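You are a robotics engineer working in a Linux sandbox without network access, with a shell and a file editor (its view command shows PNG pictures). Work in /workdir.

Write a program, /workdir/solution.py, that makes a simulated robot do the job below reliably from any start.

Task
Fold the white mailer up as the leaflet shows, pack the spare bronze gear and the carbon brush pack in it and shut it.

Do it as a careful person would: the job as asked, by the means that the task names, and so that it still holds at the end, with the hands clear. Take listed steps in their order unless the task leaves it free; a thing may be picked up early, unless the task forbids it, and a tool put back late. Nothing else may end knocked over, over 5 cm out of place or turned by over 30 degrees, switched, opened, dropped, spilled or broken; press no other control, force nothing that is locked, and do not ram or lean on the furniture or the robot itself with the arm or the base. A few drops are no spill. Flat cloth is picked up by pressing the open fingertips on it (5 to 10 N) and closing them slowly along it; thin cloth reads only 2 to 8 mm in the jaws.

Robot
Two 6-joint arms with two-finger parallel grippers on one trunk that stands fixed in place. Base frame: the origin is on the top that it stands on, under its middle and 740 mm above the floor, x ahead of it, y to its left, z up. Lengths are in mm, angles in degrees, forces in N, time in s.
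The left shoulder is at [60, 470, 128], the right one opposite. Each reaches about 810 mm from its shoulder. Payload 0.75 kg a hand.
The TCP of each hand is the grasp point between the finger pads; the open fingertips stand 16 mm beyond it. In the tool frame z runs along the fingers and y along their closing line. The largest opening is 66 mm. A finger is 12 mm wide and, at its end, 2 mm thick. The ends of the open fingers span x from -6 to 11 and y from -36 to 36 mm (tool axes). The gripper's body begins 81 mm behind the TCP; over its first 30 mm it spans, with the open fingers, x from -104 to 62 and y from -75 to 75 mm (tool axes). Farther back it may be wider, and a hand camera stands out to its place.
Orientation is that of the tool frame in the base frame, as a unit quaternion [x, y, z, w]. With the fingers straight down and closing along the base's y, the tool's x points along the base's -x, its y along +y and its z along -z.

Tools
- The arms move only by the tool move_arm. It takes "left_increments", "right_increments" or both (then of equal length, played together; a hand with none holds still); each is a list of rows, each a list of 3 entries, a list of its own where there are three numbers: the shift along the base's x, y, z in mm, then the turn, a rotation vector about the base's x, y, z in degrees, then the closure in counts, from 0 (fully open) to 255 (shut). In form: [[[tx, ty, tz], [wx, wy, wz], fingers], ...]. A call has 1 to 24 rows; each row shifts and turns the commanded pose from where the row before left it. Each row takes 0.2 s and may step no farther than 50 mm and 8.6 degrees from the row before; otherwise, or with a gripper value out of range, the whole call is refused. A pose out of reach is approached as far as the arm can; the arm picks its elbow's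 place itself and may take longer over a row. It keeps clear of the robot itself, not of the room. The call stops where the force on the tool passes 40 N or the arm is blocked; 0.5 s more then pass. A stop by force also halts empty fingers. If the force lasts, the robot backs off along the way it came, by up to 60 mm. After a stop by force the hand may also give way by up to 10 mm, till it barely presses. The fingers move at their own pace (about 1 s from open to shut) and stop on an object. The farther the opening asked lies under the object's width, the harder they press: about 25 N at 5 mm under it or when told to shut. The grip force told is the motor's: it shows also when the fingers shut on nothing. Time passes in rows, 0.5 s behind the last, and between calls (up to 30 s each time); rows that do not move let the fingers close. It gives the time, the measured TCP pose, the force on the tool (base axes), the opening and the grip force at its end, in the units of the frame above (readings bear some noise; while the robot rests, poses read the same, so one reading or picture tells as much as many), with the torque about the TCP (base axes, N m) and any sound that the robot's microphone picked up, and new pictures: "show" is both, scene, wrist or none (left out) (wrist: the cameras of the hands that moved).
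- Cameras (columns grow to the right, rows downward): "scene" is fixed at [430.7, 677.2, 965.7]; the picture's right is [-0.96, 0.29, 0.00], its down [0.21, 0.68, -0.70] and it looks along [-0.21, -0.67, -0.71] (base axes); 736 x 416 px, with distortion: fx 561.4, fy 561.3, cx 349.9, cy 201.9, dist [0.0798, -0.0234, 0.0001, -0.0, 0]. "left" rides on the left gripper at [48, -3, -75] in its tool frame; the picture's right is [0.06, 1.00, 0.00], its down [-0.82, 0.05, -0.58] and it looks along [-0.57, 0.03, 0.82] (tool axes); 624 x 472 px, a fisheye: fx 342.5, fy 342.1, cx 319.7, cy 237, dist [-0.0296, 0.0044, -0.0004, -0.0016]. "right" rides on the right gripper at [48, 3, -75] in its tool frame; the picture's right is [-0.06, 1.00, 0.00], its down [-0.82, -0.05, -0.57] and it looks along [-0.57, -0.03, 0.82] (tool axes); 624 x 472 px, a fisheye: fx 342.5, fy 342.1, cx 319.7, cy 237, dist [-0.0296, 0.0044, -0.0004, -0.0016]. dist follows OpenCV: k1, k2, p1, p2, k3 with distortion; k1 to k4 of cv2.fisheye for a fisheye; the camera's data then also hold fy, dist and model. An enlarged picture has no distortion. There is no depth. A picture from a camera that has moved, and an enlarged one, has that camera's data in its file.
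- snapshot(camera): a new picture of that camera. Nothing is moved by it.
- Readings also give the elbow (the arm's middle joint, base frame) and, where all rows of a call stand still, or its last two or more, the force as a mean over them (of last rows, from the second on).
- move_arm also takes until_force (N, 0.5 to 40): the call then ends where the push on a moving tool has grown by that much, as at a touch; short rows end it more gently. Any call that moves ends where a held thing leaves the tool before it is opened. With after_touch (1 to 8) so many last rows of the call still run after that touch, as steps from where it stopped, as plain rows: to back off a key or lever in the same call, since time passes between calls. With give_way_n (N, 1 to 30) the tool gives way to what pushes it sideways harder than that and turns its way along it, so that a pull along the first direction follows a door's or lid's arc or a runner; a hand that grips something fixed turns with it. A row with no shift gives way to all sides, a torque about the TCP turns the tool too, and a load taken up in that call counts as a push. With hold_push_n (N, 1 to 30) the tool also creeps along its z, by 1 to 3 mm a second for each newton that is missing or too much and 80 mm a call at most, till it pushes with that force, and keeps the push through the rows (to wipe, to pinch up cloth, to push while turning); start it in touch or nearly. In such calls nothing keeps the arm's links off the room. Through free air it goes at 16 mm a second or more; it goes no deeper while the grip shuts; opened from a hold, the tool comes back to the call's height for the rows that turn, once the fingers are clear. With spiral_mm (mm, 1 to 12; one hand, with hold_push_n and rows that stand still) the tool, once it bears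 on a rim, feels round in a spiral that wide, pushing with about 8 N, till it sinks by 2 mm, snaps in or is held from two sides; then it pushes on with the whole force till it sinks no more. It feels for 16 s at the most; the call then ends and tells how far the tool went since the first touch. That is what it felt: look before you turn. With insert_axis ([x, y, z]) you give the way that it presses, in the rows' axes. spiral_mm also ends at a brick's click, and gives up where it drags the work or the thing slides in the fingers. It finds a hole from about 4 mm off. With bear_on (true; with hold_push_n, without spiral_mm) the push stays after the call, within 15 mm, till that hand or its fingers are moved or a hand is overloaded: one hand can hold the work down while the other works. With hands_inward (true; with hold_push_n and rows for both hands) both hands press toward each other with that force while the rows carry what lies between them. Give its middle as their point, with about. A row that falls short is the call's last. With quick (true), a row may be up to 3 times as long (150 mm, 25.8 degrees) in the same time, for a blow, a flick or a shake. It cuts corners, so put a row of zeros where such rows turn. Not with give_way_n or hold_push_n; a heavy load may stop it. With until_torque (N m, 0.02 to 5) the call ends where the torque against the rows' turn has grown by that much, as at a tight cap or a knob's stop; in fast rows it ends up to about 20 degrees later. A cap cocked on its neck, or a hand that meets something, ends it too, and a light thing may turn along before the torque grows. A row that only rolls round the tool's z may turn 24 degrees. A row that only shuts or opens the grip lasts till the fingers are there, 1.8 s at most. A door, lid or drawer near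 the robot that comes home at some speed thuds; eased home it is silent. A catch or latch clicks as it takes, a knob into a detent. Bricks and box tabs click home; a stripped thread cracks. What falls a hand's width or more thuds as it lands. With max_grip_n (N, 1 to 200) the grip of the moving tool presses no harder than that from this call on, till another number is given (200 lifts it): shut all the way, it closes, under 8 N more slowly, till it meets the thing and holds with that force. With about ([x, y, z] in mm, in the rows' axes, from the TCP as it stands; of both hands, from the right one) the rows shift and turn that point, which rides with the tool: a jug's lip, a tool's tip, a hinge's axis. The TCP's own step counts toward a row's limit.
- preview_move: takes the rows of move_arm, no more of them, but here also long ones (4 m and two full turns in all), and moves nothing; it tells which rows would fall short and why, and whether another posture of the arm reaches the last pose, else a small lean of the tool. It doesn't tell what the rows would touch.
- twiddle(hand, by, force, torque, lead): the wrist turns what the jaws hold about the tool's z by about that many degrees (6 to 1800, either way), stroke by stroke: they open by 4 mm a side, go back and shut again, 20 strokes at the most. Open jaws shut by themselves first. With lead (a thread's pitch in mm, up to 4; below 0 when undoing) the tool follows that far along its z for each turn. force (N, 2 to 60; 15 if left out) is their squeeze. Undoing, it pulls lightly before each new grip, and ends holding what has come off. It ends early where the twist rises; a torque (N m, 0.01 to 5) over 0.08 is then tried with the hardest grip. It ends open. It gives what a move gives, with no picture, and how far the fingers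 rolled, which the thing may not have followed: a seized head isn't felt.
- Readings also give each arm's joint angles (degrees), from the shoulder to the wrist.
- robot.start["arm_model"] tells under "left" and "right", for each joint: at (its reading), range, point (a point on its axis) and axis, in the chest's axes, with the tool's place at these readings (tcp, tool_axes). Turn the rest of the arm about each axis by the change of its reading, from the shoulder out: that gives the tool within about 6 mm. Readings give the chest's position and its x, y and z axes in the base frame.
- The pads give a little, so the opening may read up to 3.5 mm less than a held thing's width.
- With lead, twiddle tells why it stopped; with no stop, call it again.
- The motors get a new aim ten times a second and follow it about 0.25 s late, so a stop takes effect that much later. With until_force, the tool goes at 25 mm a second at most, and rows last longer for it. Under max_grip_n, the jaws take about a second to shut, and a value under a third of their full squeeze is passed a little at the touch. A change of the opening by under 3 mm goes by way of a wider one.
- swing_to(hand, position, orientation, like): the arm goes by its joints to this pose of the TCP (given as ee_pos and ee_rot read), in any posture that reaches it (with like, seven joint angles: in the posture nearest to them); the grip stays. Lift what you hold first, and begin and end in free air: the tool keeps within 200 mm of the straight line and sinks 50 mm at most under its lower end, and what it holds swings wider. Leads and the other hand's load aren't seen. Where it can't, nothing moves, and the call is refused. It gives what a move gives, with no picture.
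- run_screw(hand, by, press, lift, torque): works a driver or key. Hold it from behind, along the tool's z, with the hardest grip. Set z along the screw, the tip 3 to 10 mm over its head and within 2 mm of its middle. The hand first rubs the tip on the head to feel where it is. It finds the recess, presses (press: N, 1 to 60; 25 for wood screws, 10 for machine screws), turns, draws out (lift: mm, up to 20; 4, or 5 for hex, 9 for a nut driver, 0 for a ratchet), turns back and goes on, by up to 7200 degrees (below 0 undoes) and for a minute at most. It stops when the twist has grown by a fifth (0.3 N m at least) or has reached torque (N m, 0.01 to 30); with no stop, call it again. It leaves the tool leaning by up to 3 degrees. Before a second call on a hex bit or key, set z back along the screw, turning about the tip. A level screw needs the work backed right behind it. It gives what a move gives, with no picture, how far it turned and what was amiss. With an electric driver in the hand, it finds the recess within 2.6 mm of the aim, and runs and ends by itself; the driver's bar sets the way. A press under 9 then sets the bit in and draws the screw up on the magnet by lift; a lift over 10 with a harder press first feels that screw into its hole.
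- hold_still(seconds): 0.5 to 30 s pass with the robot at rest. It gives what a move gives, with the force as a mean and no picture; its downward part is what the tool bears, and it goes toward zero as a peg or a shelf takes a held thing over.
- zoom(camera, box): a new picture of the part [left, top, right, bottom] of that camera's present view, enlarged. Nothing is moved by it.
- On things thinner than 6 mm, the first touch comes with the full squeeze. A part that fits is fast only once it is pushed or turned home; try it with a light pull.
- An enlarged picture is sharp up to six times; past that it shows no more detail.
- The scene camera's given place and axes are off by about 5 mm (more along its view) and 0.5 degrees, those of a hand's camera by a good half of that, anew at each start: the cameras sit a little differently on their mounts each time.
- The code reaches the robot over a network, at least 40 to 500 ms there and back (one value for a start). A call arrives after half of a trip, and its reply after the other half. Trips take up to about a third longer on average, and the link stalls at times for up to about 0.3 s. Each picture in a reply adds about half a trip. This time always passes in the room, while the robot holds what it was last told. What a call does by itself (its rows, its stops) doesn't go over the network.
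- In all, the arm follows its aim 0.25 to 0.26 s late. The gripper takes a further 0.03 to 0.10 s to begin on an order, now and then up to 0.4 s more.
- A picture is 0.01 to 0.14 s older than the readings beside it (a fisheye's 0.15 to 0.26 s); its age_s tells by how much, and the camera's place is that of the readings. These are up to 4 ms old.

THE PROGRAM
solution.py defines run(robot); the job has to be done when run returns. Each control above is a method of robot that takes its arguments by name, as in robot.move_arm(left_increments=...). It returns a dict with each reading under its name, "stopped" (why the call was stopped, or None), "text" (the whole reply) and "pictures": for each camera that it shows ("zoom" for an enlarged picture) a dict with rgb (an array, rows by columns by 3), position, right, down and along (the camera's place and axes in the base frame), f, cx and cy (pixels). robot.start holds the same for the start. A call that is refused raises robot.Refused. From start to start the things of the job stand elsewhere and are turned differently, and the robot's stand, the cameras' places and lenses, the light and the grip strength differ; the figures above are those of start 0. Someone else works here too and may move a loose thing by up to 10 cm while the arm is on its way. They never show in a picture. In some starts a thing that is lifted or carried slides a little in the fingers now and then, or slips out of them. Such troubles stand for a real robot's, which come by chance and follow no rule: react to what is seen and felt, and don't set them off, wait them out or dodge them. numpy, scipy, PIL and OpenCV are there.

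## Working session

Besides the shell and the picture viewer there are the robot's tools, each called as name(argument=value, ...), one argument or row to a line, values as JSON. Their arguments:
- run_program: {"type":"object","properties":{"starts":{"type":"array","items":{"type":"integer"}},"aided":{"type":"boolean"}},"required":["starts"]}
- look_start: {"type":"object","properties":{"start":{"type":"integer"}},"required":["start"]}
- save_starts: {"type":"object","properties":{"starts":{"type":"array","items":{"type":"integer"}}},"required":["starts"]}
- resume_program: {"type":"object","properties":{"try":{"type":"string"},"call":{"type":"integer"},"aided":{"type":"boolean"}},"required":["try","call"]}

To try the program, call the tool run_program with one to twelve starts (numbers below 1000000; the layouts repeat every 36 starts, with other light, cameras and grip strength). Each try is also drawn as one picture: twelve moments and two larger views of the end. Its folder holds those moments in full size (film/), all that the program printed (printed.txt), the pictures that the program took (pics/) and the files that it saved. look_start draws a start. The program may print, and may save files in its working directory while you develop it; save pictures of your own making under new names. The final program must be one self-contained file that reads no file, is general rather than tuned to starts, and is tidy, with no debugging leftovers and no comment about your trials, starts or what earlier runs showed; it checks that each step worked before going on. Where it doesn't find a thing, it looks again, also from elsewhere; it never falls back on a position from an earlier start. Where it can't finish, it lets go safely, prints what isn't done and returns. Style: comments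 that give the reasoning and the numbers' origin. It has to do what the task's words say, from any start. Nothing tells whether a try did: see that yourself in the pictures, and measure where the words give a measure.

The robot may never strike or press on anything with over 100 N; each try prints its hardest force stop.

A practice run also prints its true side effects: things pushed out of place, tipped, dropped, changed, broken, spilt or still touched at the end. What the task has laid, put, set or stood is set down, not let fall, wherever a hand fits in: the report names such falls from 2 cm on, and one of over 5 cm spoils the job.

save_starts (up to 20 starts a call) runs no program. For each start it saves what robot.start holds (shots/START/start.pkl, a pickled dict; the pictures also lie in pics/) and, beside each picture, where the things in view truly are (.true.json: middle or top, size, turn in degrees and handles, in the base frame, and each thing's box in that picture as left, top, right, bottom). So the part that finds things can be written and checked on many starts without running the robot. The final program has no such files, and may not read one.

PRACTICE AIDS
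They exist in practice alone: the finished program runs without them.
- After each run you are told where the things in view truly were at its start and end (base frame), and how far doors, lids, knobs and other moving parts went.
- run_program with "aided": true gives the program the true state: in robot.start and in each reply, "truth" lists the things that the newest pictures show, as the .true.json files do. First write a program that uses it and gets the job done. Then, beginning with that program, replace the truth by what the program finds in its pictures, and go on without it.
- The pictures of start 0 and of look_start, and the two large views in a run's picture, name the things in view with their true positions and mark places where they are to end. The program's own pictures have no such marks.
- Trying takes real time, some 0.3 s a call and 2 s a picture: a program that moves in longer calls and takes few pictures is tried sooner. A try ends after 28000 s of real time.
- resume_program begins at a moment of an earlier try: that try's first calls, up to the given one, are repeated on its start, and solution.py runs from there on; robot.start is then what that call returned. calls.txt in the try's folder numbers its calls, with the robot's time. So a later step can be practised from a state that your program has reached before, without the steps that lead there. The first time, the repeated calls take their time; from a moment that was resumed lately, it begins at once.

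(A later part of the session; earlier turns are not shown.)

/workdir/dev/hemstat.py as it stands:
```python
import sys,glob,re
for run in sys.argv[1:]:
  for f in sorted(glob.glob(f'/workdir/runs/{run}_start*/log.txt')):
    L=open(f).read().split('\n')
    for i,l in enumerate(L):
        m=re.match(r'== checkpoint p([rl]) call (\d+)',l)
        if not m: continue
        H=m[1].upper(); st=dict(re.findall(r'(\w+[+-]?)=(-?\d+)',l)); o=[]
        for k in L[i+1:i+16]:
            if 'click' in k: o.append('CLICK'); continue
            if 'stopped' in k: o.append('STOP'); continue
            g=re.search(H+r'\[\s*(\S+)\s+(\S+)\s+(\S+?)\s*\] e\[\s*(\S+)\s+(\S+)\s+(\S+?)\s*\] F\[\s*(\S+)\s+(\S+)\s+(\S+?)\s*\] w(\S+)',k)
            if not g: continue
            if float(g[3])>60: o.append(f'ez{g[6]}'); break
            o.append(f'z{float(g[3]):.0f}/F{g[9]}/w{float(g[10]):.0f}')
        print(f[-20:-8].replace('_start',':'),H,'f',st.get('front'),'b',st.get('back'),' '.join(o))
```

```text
truly, at the start (base frame, mm): white mailer middle [265.0, 104.0, 2.0], turned 69.0 degrees; spare bronze gear middle [68.0, -198.0, 8.0], turned 114.0 degrees; white mailer inside top [261.0, 105.0, 3.0], turned 69.0 degrees; carbon brush pack middle [339.0, -214.0, 9.0], turned 145.0 degrees; white mailer right front ear middle [373.0, 171.0, 2.0], turned to -0.0 degrees (shut 90.0, open 0.0); white mailer front wall middle [338.0, 76.0, 2.0], turned to 0.0 degrees (shut 90.0, open 0.0); white mailer right outer wall middle [305.0, 209.0, 2.0], turned to -0.0 degrees (shut 90.0, open 0.0); white mailer right wall top middle [316.0, 239.0, 2.0], turned to -0.0 degrees (shut 90.0, open 0.0); white mailer right inner wall middle [328.0, 269.0, 2.0], turned to -0.0 degrees (shut 90.0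, open 0.0); white mailer left front ear middle [301.0, -18.0, 2.0], turned to -0.0 degrees (shut 90.0, open 0.0); white mailer right back ear middle [229.0, 226.0, 2.0], turned to 0.0 degrees (shut 90.0, open 0.0); white mailer left inner wall middle [203.0, -61.0, 2.0], turned to -0.0 degrees (shut 90.0, open 0.0); white mailer left wall top middle [214.0, -32.0, 2.0], turned to -0.0 degrees (shut 90.0, open 0.0); white mailer back wall middle [192.0, 132.0, 2.0], turned to -0.0 degrees (shut 90.0, open 0.0); white mailer left outer wall middle [225.0, -1.0, 2.0], turned to -0.0 degrees (shut 90.0, open 0.0); white mailer right lid wing middle [154.0, 246.0, 2.0], turned to 0.0 degrees (shut 90.0, open 0.0)
truly, at the end (base frame, mm): white mailer middle [209.0, 6.0, 2.0], turned 89.0 degrees; carbon brush pack middle [213.0, -23.0, 11.0], turned 179.0 degrees; white mailer right wall top middle [211.0, 86.0, 59.0], turned to 95.0 degrees (shut 90.0, open 0.0); white mailer left wall top middle [208.0, -74.0, 59.0], turned to 94.9 degrees (shut 90.0, open 0.0); white mailer right outer wall middle [211.0, 90.0, 31.0], turned to 89.6 degrees (shut 90.0, open 0.0); white mailer right front ear middle [241.0, 86.0, 31.0], turned to 89.4 degrees (shut 90.0, open 0.0); white mailer right inner wall middle [211.0, 83.0, 31.0], turned to 84.9 degrees (shut 90.0, open 0.0); white mailer right lid wing middle [209.0, 74.0, 37.0], turned to 101.1 degrees (shut 90.0, open 0.0); white mailer left outer wall middle [208.0, -77.0, 31.0], turned to 89.5 degrees (shut 90.0, open 0.0); white mailer left front ear middle [238.0, -75.0, 31.0], turned to 89.4 degrees (shut 90.0, open 0.0); white mailer left inner wall middle [208.0, -70.0, 31.0], turned to 84.4 degrees (shut 90.0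, open 0.0); white mailer left lid wing middle [207.0, -61.0, 37.0], turned to 103.2 degrees (shut 90.0, open 0.0); white mailer lid middle [209.0, 6.0, 57.0], turned to 91.4 degrees (shut 90.0, open 0.0); white mailer tuck flap middle [256.0, 5.0, 29.0], turned to 88.0 degrees (shut 90.0, open 0.0); white mailer front wall middle [261.0, 5.0, 30.0], turned to 85.0 degrees (shut 90.0, open 0.0); white mailer back wall middle [161.0, 7.0, 31.0], turned to 91.3 degrees (shut 90.0, open 0.0)
truly, parts that move: white mailer right front ear turns from 90 (shut) to 0 (open) degrees: -0 at the start, -23.1 to 172 on the way, 89.4 at the end; white mailer front wall turns from 90 (shut) to 0 (open) degrees: 0 at the start, 0 to 145.9 on the way, 85 at the end; white mailer right outer wall turns from 90 (shut) to 0 (open) degrees: -0 at the start, -0.5 to 90.4 on the way, 89.6 at the end; white mailer right wall top turns from 90 (shut) to 0 (open) degrees: -0 at the start, -0.3 to 122.7 on the way, 95 at the end; white mailer right inner wall turns from 90 (shut) to 0 (open) degrees: -0 at the start, -43.9 to 109.8 on the way, 84.9 at the end; white mailer left front ear turns from 90 (shut) to 0 (open) degrees: -0 at the start, -22.6 to 172 on the way, 89.4 at the end; white mailer right back ear turns from 90 (shut) to 0 (open) degrees: 0 at the start, -14.6 to 160.9 on the way, 89.4 at the end; white mailer left inner wall turns from 90 (shut) to 0 (open) degrees: -0 at the start, -43.8 to 104.6 on the way, 84.4 at the end
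The mailer is folded, packed and shut.

start 298: the program ran to its end; ended at 770 s after 393 calls; force stops 0; side effects: none; picture: runs/086_start298/film.png
truly, at the start (base frame, mm): white mailer middle [224.0, 83.0, 2.0], turned 127.0 degrees; spare bronze gear middle [228.0, -277.0, 8.0], turned -133.0 degrees; white mailer inside top [220.0, 81.0, 3.0], turned 127.0 degrees; carbon brush pack middle [33.0, -241.0, 9.0], turned 81.0 degrees; white mailer left outer wall middle [291.0, -7.0, 2.0], turned to -0.0 degrees (shut 90.0, open 0.0); white mailer left wall top middle [311.0, -32.0, 2.0], turned to -0.0 degrees (shut 90.0, open 0.0); white mailer left front ear middle [346.0, 49.0, 2.0], turned to -0.0 degrees (shut 90.0, open 0.0); white mailer left inner wall middle [330.0, -57.0, 2.0], turned to -0.0 degrees (shut 90.0, open 0.0); white mailer left back ear middle [224.0, -44.0, 2.0], turned to 0.0 degrees (shut 90.0, open 0.0); white mailer front wall middle [286.0, 130.0, 2.0], turned to 0.0 degrees (shut 90.0, open 0.0); white mailer back wall middle [161.0, 36.0, 2.0], turned to -0.0 degrees (shut 90.0, open 0.0); white mailer left lid wing middle [157.0, -84.0, 2.0], turned to 0.0 degrees (shut 90.0, open 0.0); white mailer lid middle [100.0, -10.0, 2.0], turned to -0.0 degrees (shut 90.0, open 0.0); white mailer right front ear middle [224.0, 210.0, 2.0], turned to -0.0 degrees (shut 90.0, open 0.0); white mailer right outer wall middle [156.0, 173.0, 2.0], turned to -0.0 degrees (shut 90.0, open 0.0); white mailer right back ear middle [102.0, 118.0, 2.0], turned to 0.0 degrees (shut 90.0, open 0.0)
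truly, at the end (base frame, mm): white mailer middle [230.0, 7.0, 2.0], turned 88.0 degrees; spare bronze gear middle [232.0, 33.0, 11.0], turned 175.0 degrees; white mailer right wall top middle [232.0, 87.0, 59.0], turned to 95.7 degrees (shut 90.0, open 0.0); white mailer left wall top middle [228.0, -73.0, 59.0], turned to 95.0 degrees (shut 90.0, open 0.0); white mailer right outer wall middle [232.0, 90.0, 31.0], turned to 89.5 degrees (shut 90.0, open 0.0); white mailer right front ear middle [262.0, 86.0, 31.0], turned to 89.4 degrees (shut 90.0, open 0.0); white mailer right lid wing middle [230.0, 77.0, 36.0], turned to 95.4 degrees (shut 90.0, open 0.0); white mailer right inner wall middle [232.0, 83.0, 31.0], turned to 83.6 degrees (shut 90.0, open 0.0); white mailer left outer wall middle [228.0, -77.0, 31.0], turned to 89.5 degrees (shut 90.0, open 0.0); white mailer left inner wall middle [228.0, -69.0, 31.0], turned to 84.3 degrees (shut 90.0, open 0.0); white mailer left lid wing middle [227.0, -60.0, 37.0], turned to 103.1 degrees (shut 90.0, open 0.0); white mailer lid middle [230.0, 7.0, 57.0], turned to 91.4 degrees (shut 90.0, open 0.0); white mailer back wall middle [182.0, 8.0, 31.0], turned to 91.3 degrees (shut 90.0, open 0.0); white mailer tuck flap middle [276.0, 6.0, 30.0], turned to 88.1 degrees (shut 90.0, open 0.0); white mailer front wall middle [281.0, 6.0, 30.0], turned to 85.3 degrees (shut 90.0, open 0.0)
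truly, parts that move: white mailer left outer wall turns from 90 (shut) to 0 (open) degrees: -0 at the start, -0.1 to 90.4 on the way, 89.5 at the end; white mailer left wall top turns from 90 (shut) to 0 (open) degrees: -0 at the start, -0.2 to 120.1 on the way, 95 at the end; white mailer left front ear turns from 90 (shut) to 0 (open) degrees: -0 at the start, -19.2 to 172 on the way, 89.4 at the end; white mailer left inner wall turns from 90 (shut) to 0 (open) degrees: -0 at the start, -43.4 to 109.8 on the way, 84.3 at the end; white mailer left back ear turns from 90 (shut) to 0 (open) degrees: 0 at the start, -14.7 to 168.6 on the way, 89.4 at the end; white mailer front wall turns from 90 (shut) to 0 (open) degrees: 0 at the start, 0 to 144.5 on the way, 85.3 at the end; white mailer back wall turns from 90 (shut) to 0 (open) degrees: -0 at the start, -0 to 145 on the way, 91.3 at the end; white mailer left lid wing turns from 90 (shut) to 0 (open) degrees: 0 at the start, -42 to 172 on the way, 103.1 at the end
The mailer is folded, packed and shut.

start 300: the program ran to its end; ended at 702 s after 382 calls; force stops 0; side effects: none; picture: runs/086_start300/film.png
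truly, at the start (base frame, mm): white mailer middle [189.0, 21.0, 2.0], turned 116.0 degrees; spare bronze gear middle [177.0, -223.0, 8.0], turned -77.0 degrees; white mailer inside top [186.0, 19.0, 3.0], turned 116.0 degrees; carbon brush pack middle [80.0, -225.0, 9.0], turned 59.0 degrees; white mailer left inner wall middle [265.0, -138.0, 2.0], turned to -0.0 degrees (shut 90.0, open 0.0); white mailer left wall top middle [252.0, -110.0, 2.0], turned to -0.0 degrees (shut 90.0, open 0.0); white mailer left outer wall middle [238.0, -81.0, 2.0], turned to -0.0 degrees (shut 90.0, open 0.0); white mailer right front ear middle [215.0, 145.0, 2.0], turned to -0.0 degrees (shut 90.0, open 0.0)
truly, at the end (base frame, mm): white mailer middle [236.0, -1.0, 1.0], turned 91.0 degrees; white mailer right wall top middle [235.0, 79.0, 59.0], turned to 94.1 degrees (shut 90.0, open 0.0); white mailer left wall top middle [238.0, -81.0, 59.0], turned to 95.0 degrees (shut 90.0, open 0.0); white mailer right outer wall middle [235.0, 82.0, 31.0], turned to 89.5 degrees (shut 90.0, open 0.0); white mailer left outer wall middle [238.0, -85.0, 31.0], turned to 89.5 degrees (shut 90.0, open 0.0); white mailer right lid wing middle [234.0, 70.0, 36.0], turned to 93.5 degrees (shut 90.0, open 0.0); white mailer right front ear middle [265.0, 80.0, 31.0], turned to 89.4 degrees (shut 90.0, open 0.0); white mailer right inner wall middle [235.0, 75.0, 31.0], turned to 85.2 degrees (shut 90.0, open 0.0); white mailer left inner wall middle [237.0, -77.0, 31.0], turned to 84.3 degrees (shut 90.0, open 0.0); white mailer left front ear middle [268.0, -81.0, 31.0], turned to 89.4 degrees (shut 90.0, open 0.0); white mailer left lid wing middle [236.0, -68.0, 37.0], turned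 to 103.1 degrees (shut 90.0, open 0.0); white mailer lid middle [236.0, -1.0, 57.0], turned to 91.4 degrees (shut 90.0, open 0.0); white mailer back wall middle [188.0, -2.0, 31.0], turned to 91.3 degrees (shut 90.0, open 0.0); white mailer tuck flap middle [283.0, 0.0, 30.0], turned to 88.1 degrees (shut 90.0, open 0.0); white mailer front wall middle [288.0, 0.0, 30.0], turned to 85.0 degrees (shut 90.0, open 0.0)
truly, parts that move: white mailer left inner wall turns from 90 (shut) to 0 (open) degrees: -0 at the start, -43.7 to 108.5 on the way, 84.3 at the end; white mailer left wall top turns from 90 (shut) to 0 (open) degrees: -0 at the start, -0.2 to 121.5 on the way, 95 at the end; white mailer left outer wall turns from 90 (shut) to 0 (open) degrees: -0 at the start, -0.1 to 90.5 on the way, 89.5 at the end; white mailer right front ear turns from 90 (shut) to 0 (open) degrees: -0 at the start, -21.4 to 172 on the way, 89.4 at the end; white mailer right outer wall turns from 90 (shut) to 0 (open) degrees: -0 at the start, -7.4 to 90.3 on the way, 89.5 at the end; white mailer left back ear turns from 90 (shut) to 0 (open) degrees: 0 at the start, -16.6 to 167.3 on the way, 89.4 at the end; white mailer left lid wing turns from 90 (shut) to 0 (open) degrees: 0 at the start, -42.5 to 172 on the way, 103.1 at the end; white mailer front wall turns from 90 (shut) to 0 (open) degrees: 0 at the start, 0 to 145.3 on the way, 85 at the end
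The mailer is folded, packed and shut.

start 301: the program ran to its end; ended at 965 s after 438 calls; force stops 0; side effects: none; picture: runs/086_start301/film.png
truly, at the start (base frame, mm): white mailer middle [237.0, 1.0, 2.0], turned 68.0 degrees; spare bronze gear middle [192.0, -319.0, 8.0], turned 16.0 degrees; white mailer inside top [234.0, 2.0, 3.0], turned 68.0 degrees; carbon brush pack middle [15.0, -268.0, 9.0], turned 66.0 degrees; white mailer front wall middle [309.0, -29.0, 2.0], turned to 0.0 degrees (shut 90.0, open 0.0); white mailer right front ear middle [347.0, 65.0, 2.0], turned to -0.0 degrees (shut 90.0, open 0.0); white mailer right outer wall middle [280.0, 105.0, 2.0], turned to -0.0 degrees (shut 90.0, open 0.0); white mailer left front ear middle [270.0, -122.0, 2.0], turned to -0.0 degrees (shut 90.0, open 0.0); white mailer back wall middle [165.0, 31.0, 2.0], turned to -0.0 degrees (shut 90.0, open 0.0); white mailer left outer wall middle [195.0, -103.0, 2.0], turned to -0.0 degrees (shut 90.0, open 0.0); white mailer right wall top middle [293.0, 135.0, 2.0], turned to -0.0 degrees (shut 90.0, open 0.0); white mailer right back ear middle [205.0, 124.0, 2.0], turned to 0.0 degrees (shut 90.0, open 0.0); white mailer right inner wall middle [305.0, 164.0, 2.0], turned to -0.0 degrees (shut 90.0, open 0.0); white mailer left wall top middle [182.0, -133.0, 2.0], turned to -0.0 degrees (shut 90.0, open 0.0); white mailer left back ear middle [128.0, -63.0, 2.0], turned to 0.0 degrees (shut 90.0, open 0.0); white mailer left inner wall middle [170.0, -162.0, 2.0], turned to -0.0 degrees (shut 90.0, open 0.0)
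truly, at the end (base frame, mm): white mailer middle [254.0, 21.0, 1.0], turned 115.0 degrees; spare bronze gear middle [234.0, 41.0, 11.0], turned -6.0 degrees; white mailer inside top [250.0, 19.0, 3.0], turned 115.0 degrees; carbon brush pack middle [257.0, -13.0, 11.0], turned 23.0 degrees; white mailer right lid wing middle [223.0, 84.0, 81.0], turned to 96.2 degrees (shut 90.0, open 0.0); white mailer left lid wing middle [282.0, -40.0, 81.0], turned to 103.0 degrees (shut 90.0, open 0.0); white mailer right wall top middle [219.0, 93.0, 59.0], turned to 93.8 degrees (shut 90.0, open 0.0); white mailer left wall top middle [288.0, -52.0, 59.0], turned to 94.4 degrees (shut 90.0, open 0.0); white mailer right outer wall middle [218.0, 96.0, 31.0], turned to 89.5 degrees (shut 90.0, open 0.0); white mailer left outer wall middle [289.0, -55.0, 31.0], turned to 89.5 degrees (shut 90.0, open 0.0); white mailer right front ear middle [246.0, 106.0, 31.0], turned to 89.4 degrees (shut 90.0, open 0.0); white mailer left front ear middle [315.0, -39.0, 31.0], turned to 89.4 degrees (shut 90.0, open 0.0); white mailer right inner wall middle [221.0, 90.0, 31.0], turned to 85.5 degrees (shut 90.0, open 0.0); white mailer left inner wall middle [286.0, -48.0, 31.0], turned to 84.9 degrees (shut 90.0, open 0.0); white mailer tuck flap middle [291.0, 39.0, 129.0], turned to 49.4 degrees (shut 90.0, open 0.0); white mailer lid middle [239.0, 14.0, 95.0], turned to 40.6 degrees (shut 90.0, open 0.0)
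truly, parts that move: white mailer front wall turns from 90 (shut) to 0 (open) degrees: 0 at the start, 0 to 145.8 on the way, 85.5 at the end; white mailer right front ear turns from 90 (shut) to 0 (open) degrees: -0 at the start, -22.9 to 172 on the way, 89.4 at the end; white mailer right outer wall turns from 90 (shut) to 0 (open) degrees: -0 at the start, -1.1 to 90.4 on the way, 89.5 at the end; white mailer left front ear turns from 90 (shut) to 0 (open) degrees: -0 at the start, -22.9 to 172 on the way, 89.4 at the end; white mailer back wall turns from 90 (shut) to 0 (open) degrees: -0 at the start, -0 to 146.1 on the way, 91.3 at the end; white mailer left outer wall turns from 90 (shut) to 0 (open) degrees: -0 at the start, -0.1 to 90.4 on the way, 89.5 at the end; white mailer right wall top turns from 90 (shut) to 0 (open) degrees: -0 at the start, -0.5 to 106.1 on the way, 93.8 at the end; white mailer right back ear turns from 90 (shut) to 0 (open) degrees: 0 at the start, -18.1 to 163.6 on the way, 89.4 at the end
the wings: a wing is not between the fingers
the lid: the left hand cannot reach [211. 122.  86.]
the lid: the left hand cannot reach [201. 101.  82.]
Stopped: the lid has not worked. Not done: shut the lid

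start 303: the program ran to its end; ended at 729 s after 394 calls; force stops 0; side effects: none; picture: runs/086_start303/film.png
truly, at the start (base frame, mm): white mailer middle [223.0, 96.0, 2.0], turned 64.0 degrees; spare bronze gear middle [172.0, -201.0, 8.0], turned 98.0 degrees; white mailer inside top [219.0, 97.0, 3.0], turned 64.0 degrees; carbon brush pack middle [18.0, -252.0, 9.0], turned 0.0 degrees; white mailer front wall middle [292.0, 61.0, 2.0], turned to 0.0 degrees (shut 90.0, open 0.0); white mailer right front ear middle [336.0, 153.0, 2.0], turned to -0.0 degrees (shut 90.0, open 0.0); white mailer right outer wall middle [272.0, 197.0, 2.0], turned to -0.0 degrees (shut 90.0, open 0.0); white mailer left front ear middle [247.0, -29.0, 2.0], turned to -0.0 degrees (shut 90.0, open 0.0); white mailer right wall top middle [287.0, 226.0, 2.0], turned to -0.0 degrees (shut 90.0, open 0.0); white mailer right inner wall middle [300.0, 254.0, 2.0], turned to -0.0 degrees (shut 90.0, open 0.0); white mailer left outer wall middle [173.0, -5.0, 2.0], turned to -0.0 degrees (shut 90.0, open 0.0); white mailer back wall middle [153.0, 130.0, 2.0], turned to -0.0 degrees (shut 90.0, open 0.0); white mailer right back ear middle [199.0, 220.0, 2.0], turned to 0.0 degrees (shut 90.0, open 0.0); white mailer left wall top middle [159.0, -34.0, 2.0], turned to -0.0 degrees (shut 90.0, open 0.0); white mailer left back ear middle [109.0, 39.0, 2.0], turned to 0.0 degrees (shut 90.0, open 0.0); white mailer left inner wall middle [145.0, -63.0, 2.0], turned to -0.0 degrees (shut 90.0, open 0.0)
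truly, at the end (base frame, mm): white mailer middle [219.0, 3.0, 2.0], turned 85.0 degrees; carbon brush pack middle [219.0, -26.0, 11.0], turned -5.0 degrees; white mailer right wall top middle [226.0, 82.0, 59.0], turned to 94.9 degrees (shut 90.0, open 0.0); white mailer left wall top middle [212.0, -77.0, 59.0], turned to 94.9 degrees (shut 90.0, open 0.0); white mailer right outer wall middle [226.0, 86.0, 31.0], turned to 89.5 degrees (shut 90.0, open 0.0); white mailer left outer wall middle [212.0, -81.0, 31.0], turned to 89.5 degrees (shut 90.0, open 0.0); white mailer right lid wing middle [223.0, 73.0, 36.0], turned to 93.2 degrees (shut 90.0, open 0.0); white mailer right inner wall middle [225.0, 79.0, 31.0], turned to 84.4 degrees (shut 90.0, open 0.0); white mailer left front ear middle [242.0, -80.0, 31.0], turned to 89.4 degrees (shut 90.0, open 0.0); white mailer right front ear middle [256.0, 80.0, 31.0], turned to 89.4 degrees (shut 90.0, open 0.0); white mailer left inner wall middle [212.0, -74.0, 31.0], turned to 84.4 degrees (shut 90.0, open 0.0); white mailer left lid wing middle [212.0, -64.0, 37.0], turned to 103.2 degrees (shut 90.0, open 0.0); white mailer lid middle [219.0, 3.0, 57.0], turned to 91.4 degrees (shut 90.0, open 0.0); white mailer back wall middle [171.0, 7.0, 31.0], turned to 91.3 degrees (shut 90.0, open 0.0); white mailer tuck flap middle [265.0, -1.0, 29.0], turned to 88.0 degrees (shut 90.0, open 0.0); white mailer front wall middle [270.0, -2.0, 30.0], turned to 85.0 degrees (shut 90.0, open 0.0)
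truly, parts that move: white mailer front wall turns from 90 (shut) to 0 (open) degrees: 0 at the start, 0 to 146 on the way, 85 at the end; white mailer right front ear turns from 90 (shut) to 0 (open) degrees: -0 at the start, -24.9 to 172 on the way, 89.4 at the end; white mailer right outer wall turns from 90 (shut) to 0 (open) degrees: -0 at the start, -0.8 to 90.4 on the way, 89.5 at the end; white mailer left front ear turns from 90 (shut) to 0 (open) degrees: -0 at the start, -22.5 to 172 on the way, 89.4 at the end; white mailer right wall top turns from 90 (shut) to 0 (open) degrees: -0 at the start, -0.5 to 118 on the way, 94.9 at the end; white mailer right inner wall turns from 90 (shut) to 0 (open) degrees: -0 at the start, -36.7 to 99.7 on the way, 84.4 at the end; white mailer left outer wall turns from 90 (shut) to 0 (open) degrees: -0 at the start, -0.1 to 90.5 on the way, 89.5 at the end; white mailer back wall turns from 90 (shut) to 0 (open) degrees: -0 at the start, -0 to 145.6 on the way, 91.3 at the end
The mailer is folded, packed and shut.

start 305: the program ran to its end; ended at 738 s after 380 calls; force stops 0; side effects: none; picture: runs/086_start305/film.png
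truly, at the start (base frame, mm): white mailer middle [246.0, -22.0, 2.0], turned 78.0 degrees; spare bronze gear middle [45.0, -252.0, 8.0], turned 66.0 degrees; white mailer inside top [242.0, -21.0, 3.0], turned 78.0 degrees; carbon brush pack middle [152.0, -339.0, 9.0], turned -165.0 degrees; white mailer right inner wall middle [283.0, 151.0, 2.0], turned to -0.0 degrees (shut 90.0, open 0.0); white mailer left inner wall middle [210.0, -194.0, 2.0], turned to -0.0 degrees (shut 90.0, open 0.0); white mailer left front ear middle [300.0, -137.0, 2.0], turned to -0.0 degrees (shut 90.0, open 0.0); white mailer left wall top middle [216.0, -164.0, 2.0], turned to -0.0 degrees (shut 90.0, open 0.0); white mailer right wall top middle [276.0, 120.0, 2.0], turned to -0.0 degrees (shut 90.0, open 0.0); white mailer left outer wall middle [223.0, -132.0, 2.0], turned to -0.0 degrees (shut 90.0, open 0.0); white mailer right outer wall middle [269.0, 88.0, 2.0], turned to -0.0 degrees (shut 90.0, open 0.0)
truly, at the end (base frame, mm): white mailer middle [231.0, 6.0, 2.0], turned 93.0 degrees; white mailer right wall top middle [227.0, 86.0, 59.0], turned to 95.3 degrees (shut 90.0, open 0.0); white mailer left wall top middle [235.0, -74.0, 59.0], turned to 94.9 degrees (shut 90.0, open 0.0); white mailer right outer wall middle [227.0, 90.0, 31.0], turned to 89.5 degrees (shut 90.0, open 0.0); white mailer right front ear middle [258.0, 88.0, 31.0], turned to 89.4 degrees (shut 90.0, open 0.0); white mailer right inner wall middle [228.0, 82.0, 31.0], turned to 83.9 degrees (shut 90.0, open 0.0); white mailer left outer wall middle [235.0, -77.0, 31.0], turned to 89.5 degrees (shut 90.0, open 0.0); white mailer right lid wing middle [227.0, 74.0, 37.0], turned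 to 101.3 degrees (shut 90.0, open 0.0); white mailer left inner wall middle [235.0, -70.0, 31.0], turned to 84.4 degrees (shut 90.0, open 0.0); white mailer left lid wing middle [233.0, -61.0, 37.0], turned to 103.2 degrees (shut 90.0, open 0.0); white mailer lid middle [231.0, 6.0, 57.0], turned to 91.4 degrees (shut 90.0, open 0.0); white mailer tuck flap middle [278.0, 8.0, 29.0], turned to 88.0 degrees (shut 90.0, open 0.0); white mailer front wall middle [283.0, 9.0, 30.0], turned to 85.1 degrees (shut 90.0, open 0.0); white mailer back wall middle [183.0, 4.0, 31.0], turned to 91.3 degrees (shut 90.0, open 0.0)
truly, parts that move: white mailer right inner wall turns from 90 (shut) to 0 (open) degrees: -0 at the start, -39.9 to 97.4 on the way, 83.9 at the end; white mailer left inner wall turns from 90 (shut) to 0 (open) degrees: -0 at the start, -45.2 to 100.3 on the way, 84.4 at the end; white mailer left front ear turns from 90 (shut) to 0 (open) degrees: -0 at the start, -23.4 to 172 on the way, 89.4 at the end; white mailer left wall top turns from 90 (shut) to 0 (open) degrees: -0 at the start, -0.3 to 126.9 on the way, 94.9 at the end; white mailer right wall top turns from 90 (shut) to 0 (open) degrees: -0 at the start, -0.6 to 120.7 on the way, 95.3 at the end; white mailer left outer wall turns from 90 (shut) to 0 (open) degrees: -0 at the start, -0.1 to 90.4 on the way, 89.5 at the end; white mailer right outer wall turns from 90 (shut) to 0 (open) degrees: -0 at the start, -5.9 to 90.4 on the way, 89.5 at the end; white mailer right back ear turns from 90 (shut) to 0 (open) degrees: 0 at the start, -15.4 to 166.4 on the way, 89.4 at the end
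The mailer is folded, packed and shut.
```

```bash
cd /workdir; cp -r src bak/src_086; f=runs/086_start287/log.txt; n=$(grep -n "checkpoint pr" $f | head -1 | cut -d: -f1); sed -n $n,$((n+42))p $f | grep -v doubt | cut -c1-200; python3 dev/hemstat.py 086 | cut -c1-170
```

```text
== checkpoint pr call 215 405s M(224,7) y89 back=91 front=86 be-=89 fe-=90 i-=63 w-=-6 o-=89 t-=97 be+=95 fe+=81
#216 407s/770 R[-73.2 -19.9  16.3] e[4.3 2.1 3.3] F[15 -6  0] w19.2 | i-=85 t-=82 be+=95
#217 408s/773 R[-77.7 -20.4  16.3] e[-0.2  1.6  3.3] F[ 9 -4  0] w8.8 | fe+=80 i-=110 t-=70 o-=90
#218 409s/776 R[-77.6 -20.7  12.6] e[ 0.4  1.3 10.6] F[-6  2 24] w9.0 | M(224,7,1) y89 t0
#219 410s/779 R[-78.2 -20.   19. ] e[-0.2  2.  -0. ] F[ 2 -1 -8] w14.0 | M(225,7,2) y89 t0 i-=107 be+=94
#220 412s/781 R[-77.8 -20.5  20.1] e[0.2 1.5 1.1] F[ 7 -2  0] w8.8 | i-=111
#221 413s/784 R[-77.8 -21.   11.7] e[0.2 1.  8.6] F[-2  1 18] w9.0 | be+=93
#222 415s/787 R[-78.8 -19.7  17.7] e[-0.8  2.3 -1.3] F[ 3  0 -8] w14.2 | M(225,7,2) y90 t0 i-=108
#223 416s/789 R[-78.  -20.   18.7] e[-0.   2.  -0.3] F[ 7 -3  0] w8.5 | M(225,7,2) y89 t1 i-=110
#224 417s/792 R[-78.  -20.   15.6] e[-0.   2.  13.6] F[-7  4 27] w8.5 | M(225,7,1) y90 t0 fe+=79 be+=91
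#225 420s/797 R[-81.4 -22.4  80.5] e[-1.4 -0.4  0.5] F[ 1  0 -7] w44.5 | M(225,7,2) y90 t0 i-=108
#226 422s/799 L[55.1  5.2 74.8] e[-1.9 -2.7  4.4] F[-1  0 -7] w15.0 | M(226,6,2) y89 t0 fe+=80 be+=84
#227 424s/802 L[148.9 -20.2  98.5] e[-1.1 -0.2  3.5] F[-1 -1 -6] | M(225,7,2) y90 t0 front=80
#228 427s/805 L[159.9 -19.4  95.7] e[-0.1  0.6  0.7] F[-9 -5 -2] R[-160.3  -19.7   95.3] e[-0.3  0.3  0.3] F[ 9 -7  0] | 
#231 match left 137/172 ok (219.5,5.3) y89.2 sd[1.2 1.1] front=80~1 back=90~0 lid=3~0 fe+=84~1 be+=89~1 fe-=93~1 be-=89~1 o-=90~7 t-=85~6 i-=92~5 w-=-3~1 | 
#231 match right 107/145 ok (220.4,4.7) y89.3 sd[0.8 0.9] front=80~0 back=89~0 lid=4~0 fe+=85~1 be+=88~1 fe-=93~1 be-=89~1 o-=89~1 t-=84~5 i-=93~4 w-=-4~1 | 
#232 see zoom | 
== checkpoint right_side_wall call 232 428s M(225,7) y90 back=91 front=80 be-=89 fe-=89 i-=108 w-=-6 o-=90 t-=70 be+=84 fe+=80
#233 446s/842 R[-58.    4.7  78.4] e[-1.9  1.1 -1.2] F[-7  5  3] w44.5 | 
#234 448s/845 R[-57.5   4.2  62. ] e[-1.4  0.7 -2.6] F[ 4 -3 23] w45.0 | i-=106 t-=71
#235 449s/847 R[-56.3   4.9  90. ] e[-0.2  1.3  0.5] F[-1  0 -7] w44.5 | M(224,7,2) y90 t0
#236 452s/849 R[-150.5  -20.2   95.3] e[-0.5 -0.2  0.3] F[-8  6 -2] | 
#237 453s/850 L[160.9 -19.8  97. ] e[0.9 0.2 2. ] F[-2  0  3] R[-159.8  -20.7   96. ] e[ 0.2 -0.7  1. ] F[ 8 -6 -1] | 
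#240 match left 145/168 ok (219.9,5.0) y89.4 sd[1.2 1.1] front=80~0 back=88~0 lid=4~0 fe+=85~1 be+=88~1 fe-=93~1 be-=89~1 o-=90~6 t-=83~6 i-=93~5 w-=-4~1 | 
#240 match right 120/152 ok (220.4,4.7) y89.4 sd[0.8 0.9] front=80~0 back=88~0 lid=4~0 fe+=85~1 be+=88~1 fe-=93~1 be-=89~1 o-=89~1 t-=83~5 i-=93~4 w-=-4~0 | 
#241 see zoom | 
== checkpoint right_side_wall call 241 454s M(224,7) y90 back=91 front=80 be-=89 fe-=90 i-=107 w-=-6 o-=90 t-=70 be+=84 fe+=80
#242 470s/885 R[-175.   -19.6   68. ] e[ 0.2  0.4 -0.6] F[-6  3 -1] | 
#243 474s/888 L[57.5  4.6 61.6] e[ 0.3 -0.7 -2.5] F[7 5 4] w25.8 | 
#244 477s/892 L[55.7 12.2 46.2] e[-1.5  2.9  0.8] F[ 0  0 30] w14.5 | M(225,7,2) y90 t0 fe+=85 front=91 t-=70 be+=85
#245 479s/896 R[-175.1  -23.7   60.5] e[-1.1 -1.7 -1.4] F[ 1 -1  5] w61.5 | 
#246 482s/899 R[-97.4 -21.4  57.2] e[ 0.   0.6 -0.2] F[-8  6  1] w48.5 | 
#247 483s/901 R[-65.1 -20.   55.6] e[ 0.   2.  -0.5] F[-9  6  1] w47.2 | 
086:274 R f 86 b 91 z21/F0/w21 z21/F0/w19 z21/F20/w19 z23/F-10/w15 z25/F-7/w9 CLICK z17/F16/w9 ez4.
086:274 L f 86 b 89 z20/F0/w20 z20/F0/w17 z20/F24/w16 z23/F-9/w15 z24/F-5/w9 CLICK z15/F12/w9 ez4.
086:287 R f 86 b 91 z16/F0/w19 z16/F0/w9 z13/F24/w9 z19/F-8/w14 z20/F0/w9 z12/F18/w9 z18/F-8/w14 z19/F0/w8 z16/F27/w8 ez0.5
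086:287 R f 91 b 92 z18/F1/w18 z18/F1/w8 z16/F27/w9 z19/F-8/w14 z20/F-3/w8 z17/F25/w8 z20/F-8/w14 z22/F0/w9 z12/F20/w9 ez1.1
086:287 R f 92 b 92 z17/F-1/w18 z16/F0/w9 z13/F22/w9 z19/F-8/w14 z20/F-1/w9 z13/F20/w9 z19/F-8/w14 z20/F1/w8 z17/F28/w8 ez1.4
086:290 R f 87 b 91 z19/F-2/w20 z19/F7/w11 CLICK z16/F23/w9 ez2.1
086:290 L f 86 b 89 z21/F0/w19 z21/F-2/w8 CLICK z14/F15/w9 ez3.4
086:292 R f 87 b 89 z17/F1/w19 z18/F0/w15 CLICK z16/F27/w9 ez-0.1
086:292 L f 86 b 88 z18/F-1/w20 z18/F0/w18 z17/F25/w17 z20/F-9/w15 z20/F-8/w9 CLICK z14/F20/w9 ez1.3
086:293 R f 88 b 88 z20/F0/w21 z20/F0/w21 z20/F22/w21 z23/F-7/w16 z24/F-4/w9 z20/F24/w9 CLICK z21/F-7/w14 z22/F0/w9 ez2.2
086:293 L f 87 b 87 z21/F0/w20 z21/F0/w19 z21/F23/w19 z24/F-6/w15 z25/F-7/w9 CLICK z20/F22/w9 ez3.
086:295 R f 91 b 83 z20/F-4/w19 z20/F1/w18 z19/F24/w17 z23/F-7/w16 z23/F-3/w9 z19/F25/w9 z20/F-7/w14 z22/F0/w9 CLICK z13/F22/w9 ez1.4
086:295 L f 88 b 85 z20/F0/w18 z21/F0/w13 CLICK z14/F14/w9 ez3.6
086:297 R f 88 b 86 z19/F3/w20 z19/F12/w13 CLICK z17/F27/w9 ez0.1
086:297 L f 86 b 85 z18/F0/w19 z18/F0/w9 CLICK z16/F26/w9 ez1.6
086:298 R f 86 b 89 z17/F0/w18 z17/F0/w9 CLICK z15/F26/w9 ez1.7
086:298 L f 86 b 88 z19/F0/w19 z20/F0/w9 CLICK z15/F17/w9 ez2.1
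086:300 R f 89 b 82 STOP z13/F4/w17 z13/F8/w9 CLICK z12/F27/w9 ez-1.7
086:300 L f 86 b 85 z19/F0/w18 z19/F2/w9 CLICK z18/F25/w9 ez0.2
086:301 R f 87 b 87 z20/F1/w19 z20/F3/w8 z18/F23/w9 CLICK z21/F-7/w14 z23/F-1/w9 ez3.6
086:301 L f 86 b 86 z20/F0/w19 z20/F3/w14 z20/F27/w8 z19/F-8/w15 z22/F-3/w8 CLICK z18/F28/w9 ez0.6
086:303 R f 90 b 82 z21/F4/w19 z21/F5/w17 z21/F26/w17 z23/F-8/w17 z23/F-1/w9 CLICK z20/F30/w9 ez1.1
086:303 L f 86 b 85 z17/F-1/w19 z17/F1/w14 CLICK z13/F24/w9 ez0.5
086:305 R f 86 b 89 z18/F1/w20 z18/F0/w16 CLICK z17/F26/w9 ez0.4
086:305 L f 86 b 88 z22/F0/w19 z22/F0/w16 z21/F19/w14 CLICK z22/F-8/w15 z24/F0/w9 ez4.
```

```bash
cd /workdir; f=runs/086_start301/log.txt; n=$(grep -n "checkpoint brush_pack" $f | tail -1 | cut -d: -f1); sed -n $((n-3)),$((n+75))p $f | cut -c1-190
```

```text
#339 match left 88/149 BAD (225.2,6.9) y87.2 sd[2.3 2.3] front=83~0 back=90~0 lid=-17~1 fe+=89~0 be+=90~1 o+=90~0 t+=86~0 i+=93~0 w+=7~1 fe-=89~0 be-=89~0 o-=89~0 t-=86~0 i-=93~0 w-=7~1 | 
#339 match right 116/183 ok (226.4,6.6) y88.7 sd[1.1 1.1] front=83~0 back=90~0 lid=-17~1 fe+=89~0 be+=89~0 o+=90~0 t+=86~0 i+=93~0 w+=7~1 fe-=89~0 be-=90~0 o-=89~0 t-=86~0 i-=93~0 w-=7~0 | 
#340 see zoom | 
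== checkpoint brush_pack call 340 731s M(230,8) y88 back=86 front=85 be-=89 fe-=89 i-=84 w-=-4 o-=90 t-=95 be+=89 fe+=89 i+=85 o+=90 t+=95
#341 739s/1246 L[108.3  64.9 141.7] e[ 0.5  0.6 -1.3] F[ 6  3 -1] w40.6 | 
#342 741s/1248 L[ 45.2  64.1 109.9] e[-0.8 -0.2 -0.3] F[7 2 1] w40.6 | 
#343 743s/1251 L[ 44.4  63.2 109.6] e[-1.6 -1.1 -0.6] F[7 3 2] w2.0 | M(220,8,2) y89 t0 lid=3
#344 744s/1254 L[ 44.5  64.2 109.4] e[-1.5 -0.1 -0.7] F[-8 -3 10] w1.7 | M(219,8,2) y89 t0
#345 749s/1264 R[-96.5  84.9 170.9] e[-0.5  1.4 -2.4] F[ 0 -2  7] w39.8 | M(218,8,2) y88 t0
#346 751s/1268 R[-55.1  84.9 174.7] e[0.9 1.4 1.4] F[-8  1  2] w39.8 | 
#347 753s/1271 R[-54.   80.2 174.9] e[ 2.  -3.3  1.6] F[-7  0  4] w2.0 | M(217,8,2) y87 t0 lid=1 flap=-13
#348 758s/1283 R[-55.5  51.7 136.6] e[ 0.5 -3.3  1.3] F[ 7 -3  7] w1.7 | M(217,8,2) y87 t1 w-=-22 lid=4 flap=122
#349 763s/1295 R[-101.4   57.   165.1] e[-0.4  0.5  0.1] F[ 8 -3 -6] w29.7 | M(217,8,2) y87 t0 back=86 w-=-9 lid=3 flap=56
#350 766s/1300 R[-164.7   14.7  150.7] e[ 0.3 -0.3  0.7] F[ 1 -1 -8] w29.7 | 
== checkpoint f call 350 766s M(217,8) y87 back=86 front=85 be-=89 fe-=89 i-=84 w-=-9 o-=90 t-=95 lid=3 be+=89 fe+=89 i+=85 o+=90 t+=95 flap=56
#351 768s/1305 R[-113.4   98.3  104.8] e[-1.8  4.8 -0.3] F[-14   7   5] w24.1 | M(223,13,1) y90 t0 back=88 w-=-36 lid=2
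#352 772s/1314 R[-42.8  56.9 111.4] e[ 0.4 -3.7 -1.8] F[-3  0  5] w11.8 | M(224,14,2) y91 t0 w-=4 lid=1
#353 773s/1317 R[-42.3  57.4 111.7] e[ 1.  -3.2 -1.5] F[-3  0  6] w2.0 | M(224,14,1) y90 t0
NOTE the wings a wing is not between the fingers
#354 775s/1320 L[ 49.2  58.1 109.3] e[ 0.3 -0.8  0.3] F[-1  0  0] w1.7 | M(224,13,1) y90 t0
#355 776s/1322 R[-42.2  58.2 111.9] e[0.  0.2 0.2] F[-3  4  0] w2.0 | M(223,13,1) y90 t0
#356 778s/1328 R[-108.6   55.4  153.1] e[-0.1 -3.1  0.3] F[10 -4 -2] w16.0 | M(223,13,1) y89 t0
#357 784s/1338 R[-189.5   55.3  153.2] e[ 0.5 -0.   0. ] F[-5  2 -3] w16.0 | 
#358 786s/1342 R[-190.8  -19.8  155.4] e[-0.8  0.2  2.3] F[-5  6 -4] w16.0 | 
#359 788s/1346 L[115.5  61.4 151.4] e[0.7 1.  0.6] F[-9 -5 -1] w15.7 | 
#360 794s/1351 L[189.1  59.2 150.5] e[-0.9 -2.2 -0.9] F[ 2 -1 -4] w15.7 | 
#361 796s/1352 L[190.8 -18.  150.7] e[ 0.8  2.  -0.7] F[ 4  7 -4] w15.7 | 
#362 798s/1354 L[160.9 -19.7  96.2] e[0.9 0.3 1.2] F[ 0 -1  5] R[-158.5  -19.8   91.8] e[ 1.5  0.2 -3.2] F[-1  1  4] | 
   doubt wing+ [7, -20, 0, 20, 40, 60, 80, 100] [ -4 -20   0 -14 -37 -31  -4  -6]
   doubt wing- [6, -20, 0, 20, 40, 60, 80, 100] [  0 -19 -24 -22  -6  -6 -22  -4]
#365 match left 85/144 BAD (220.8,9.6) y89.0 sd[8.1 8.1] front=83~0 back=90~0 lid=-17~1 flap=65~4 fe+=89~0 be+=89~0 o+=89~0 t+=86~0 i+=93~0 w+=7~7 fe-=89~0 be-=89~0 o-=89~0 t-=86~0 i-=93~0 w
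#365 match right 97/152 ok (218.6,10.9) y90.7 sd[1.2 1.1] front=83~0 back=90~0 lid=-17~1 flap=65~4 fe+=89~0 be+=90~0 o+=90~0 t+=86~0 i+=93~0 w+=6~2 fe-=90~0 be-=90~0 o-=89~0 t-=86~0 i-=93~0 
#366 see zoom | 
== checkpoint wings call 366 799s M(223,13) y89 back=88 front=85 be-=89 fe-=89 i-=84 w-=4 o-=90 t-=95 be+=89 fe+=89 i+=85 o+=90 t+=94 flap=56
#367 812s/1376 L[108.   64.7 143. ] e[ 0.2  0.5 -0. ] F[7 2 0] w40.0 | 
#368 814s/1378 L[ 46.1  63.1 109.3] e[ 0.1 -1.1 -0.9] F[7 3 3] w40.0 | 
#369 816s/1380 L[ 45.3  62.9 110. ] e[-0.7 -1.3 -0.2] F[7 1 1] w2.0 | M(210,13,1) y91 t0
#370 817s/1384 L[ 45.5  65.  110. ] e[-0.5  0.8 -0.2] F[-6  2  9] w2.0 | M(209,13,2) y91 t1
#371 822s/1393 R[-165.1   13.1  150.9] e[-0.1 -1.9  0.9] F[ 4 -9 -4] | M(209,13,2) y90 t1 lid=2
== checkpoint f call 371 822s M(209,13) y90 back=88 front=85 be-=89 fe-=89 i-=84 w-=4 o-=90 t-=95 be+=89 fe+=89 i+=85 o+=90 t+=94 flap=56
#372 825s/1396 R[-115.8   93.4  104.6] e[-4.2 -0.1 -0.4] F[-8  2  0] w25.5 | M(209,14,2) y90 t1
#373 830s/1406 R[-39.7  60.9 113.3] e[3.5 0.3 0.2] F[ 1 -1  4] w12.0 | M(210,15,2) y91 t0 t+=94 w-=168
#374 831s/1408 R[-39.6  61.7 113.2] e[ 3.6  1.1 -0. ] F[1 1 1] w6.2 | w-=172
#375 835s/1415 L[128.2  64.1 154.9] e[-1.7 -0.2  0.1] F[-9 -4 -2] w30.0 R[-39.3  61.5 113. ] e[ 0.4 -0.2 -0.1] F[-3  1 14] w6.2 | M(210,15,1) y91 t0
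== checkpoint v call 375 835s M(210,15) y91 back=88 front=85 be-=89 fe-=89 i-=85 w-=172 o-=90 t-=95 be+=89 fe+=89 i+=85 o+=90 t+=94 flap=56
#376 837s/1419 L[111.2  93.8 105. ] e[-0.4  0.4 -0.1] F[7 2 0] w24.9 | 
#377 841s/1428 L[ 43.8  58.3 114.9] e[ 0.5 -2.2  1.8] F[-1 -1  4] w12.0 | M(211,15,1) y91 t0 w+=165
#378 842s/1431 L[ 43.4  60.6 114.9] e[0.2 0.  1.7] F[1 0 5] w6.4 | w+=172
#379 844s/1434 R[-39.   60.2 113.1] e[ 0.3 -0.8  0.1] F[-10   0   1] w6.2 | i-=85
#380 847s/1439 L[134.5  38.2 110.8] e[-1.5 -1.   0.6] F[-8 -4 -4] w59.9 R[-134.2   38.6  109.4] e[ 1.8 -0.6 -0.7] F[ 8 -6 -4] w60.2 | M(210,15,1) y91 t0 t-=94 w+=96 w-=103 lid=-1
#381 852s/1443 L[148.6 -20.7 117.6] e[-1.4 -0.7  2.6] F[ 0 -3 -4] R[-145.7  -21.6  118. ] e[ 4.3 -1.6  3. ] F[ 3 -3 -5] | 
#382 853s/1444 L[160.7 -20.9  93.8] e[ 0.7 -0.9 -1.2] F[0 1 5] R[-158.   -21.2   96. ] e[ 2.  -1.2  1. ] F[0 0 5] | 
#385 match left 74/121 ok (209.3,11.1) y90.7 sd[1.2 1.1] front=83~0 back=90~0 lid=-5~1 flap=65~4 fe+=90~0 be+=90~0 o+=89~0 t+=86~0 i+=93~0 w+=99~3 fe-=90~0 be-=90~0 o-=89~0 t-=86~0 i-=93~0 w
#385 match right 97/126 ok (208.1,11.8) y90.3 sd[0.8 0.9] front=83~0 back=90~0 lid=-4~1 flap=65~4 fe+=89~0 be+=90~0 o+=89~0 t+=86~0 i+=93~0 w+=99~3 fe-=90~0 be-=90~0 o-=89~0 t-=86~0 i-=93~0 
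#386 see zoom | 
== checkpoint wings call 386 855s M(210,15) y91 back=88 front=85 be-=89 fe-=89 i-=85 w-=103 o-=90 t-=94 be+=89 fe+=89 i+=85 w+=96 o+=90 t+=94 flap=56
#387 862s/1455 L[89.2 13.2 79.5] e[ 0.2  1.2 -1. ] F[-1  1  3] w54.9 R[ 12.4  78.1 121. ] e[ 2.4  3.2 -1.7] F[1 0 5] | 
#388 864s/1458 L[83.2 14.2 60.9] e[ 4.2  2.2 -5.6] F[-1  4 22] w54.9 | M(210,15,2) y91 t0
== checkpoint p call 388 864s M(210,15) y91 back=88 front=85 be-=89 fe-=89 i-=85 w-=103 o-=90 t-=94 be+=89 fe+=89 i+=85 w+=96 o+=90 t+=94 flap=56
#389 868s/1467 R[ 11.5 -20.9 118.1] e[1.5 0.8 3.9] F[-9  4  1] w52.9 | M(249,20,1) y118 t0 back=91 i+=85 lid=42
#390 872s/1474 R[ 11.1 -13.9 105.1] e[ 1.1 -1.1  2.3] F[-11   7   0] w33.9 | lid=48
== checkpoint q call 390 872s M(249,20) y118 back=91 front=85 be-=89 fe-=89 i-=85 w-=103 o-=90 t-=94 lid=48 be+=89 fe+=89 i+=85 w+=96 o+=90 t+=95 flap=56
#391 875s/1480 R[ 11.2 -25.   78.2] e[1.2 0.3 5.5] F[-11   9   9] w33.0 | lid=83 flap=44
#392 see zoom | 
#393 878s/1489 R[  9.6 -42.   74.5] e[-0.4  2.2 -1.1] F[13 -6 -1] w59.4 | lid=82 flap=49
#394 880s/1492 R[  9.5 -44.6  71.6] e[-0.5  3.8 -0.1] F[11 -5  1] | lid=83
#395 881s/1494 R[  9.8 -46.2  68.3] e[-0.2  2.7  1.1] F[-3  3 10] | lid=85 flap=36
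#396 882s/1496 R[ 10.4 -46.4  67.9] e[0.4 2.8 5.2] F[-5  2 15] | M(249,21,1) y118 t0 flap=31
#397 see zoom | 
== checkpoint s call 397 882s M(249,21) y118 back=91 front=86 be-=89 fe-=89 i-=85 w-=103 o-=90 t-=94 lid=85 be+=89 fe+=89 i+=85 w+=96 o+=90 t+=95 flap=31
#398 886s/1505 R[  9.2 -51.  134.7] e[-0.8 -1.8  2. ] F[ 2 -2 -7] | lid=51 flap=49
#399 889s/1509 R[-150.4  -20.8  130.8] e[-0.4 -0.8  0.8] F[ 8 -7  0] | 
#400 891s/1514 L[78.8 11.6 91.9] e[-0.2 -0.4  0.4] F[  0   1 -10] w54.9 | M(250,21,1) y117 t0 w+=102 lid=40
#401 894s/1518 L[151.3 -20.3  95.1] e[ 1.3 -0.3  0.1] F[ 6  7 -2] | M(254,21,1) y115 t0 w+=96
#402 896s/1519 L[159.9 -19.6  95. ] e[-0.1  0.4  0. ] F[-9 -5 -2] R[-161.   -21.5   93.7] e[-1.  -1.5 -1.3] F[1 0 5] | 
   doubt lid flap [91, 0, 15, 30, 45, 60, 91] [-26 -27 -13   0 -13  -1 -30]
#405 match left 39/107 BAD (217.6,12.1) y87.2 sd[3.1 3.1] front=83~0 back=92~2 lid=27~7 flap=65~7 fe+=89~0 be+=90~0 o+=89~0 t+=86~0 i+=93~0 w+=99~3 fe-=90~0 be-=90~0 o-=89~0 t-=86~0 i-=93~0 
#405 match right 45/135 BAD (219.7,13.0) y91.7 sd[3.1 3.1] front=83~0 back=94~2 lid=33~7 flap=65~7 fe+=89~0 be+=90~0 o+=89~0 t+=86~0 i+=93~0 w+=99~3 fe-=90~0 be-=90~0 o-=89~0 t-=86~0 i-=93~0
   search scene 52.0 [252.   12.  117.3]
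```

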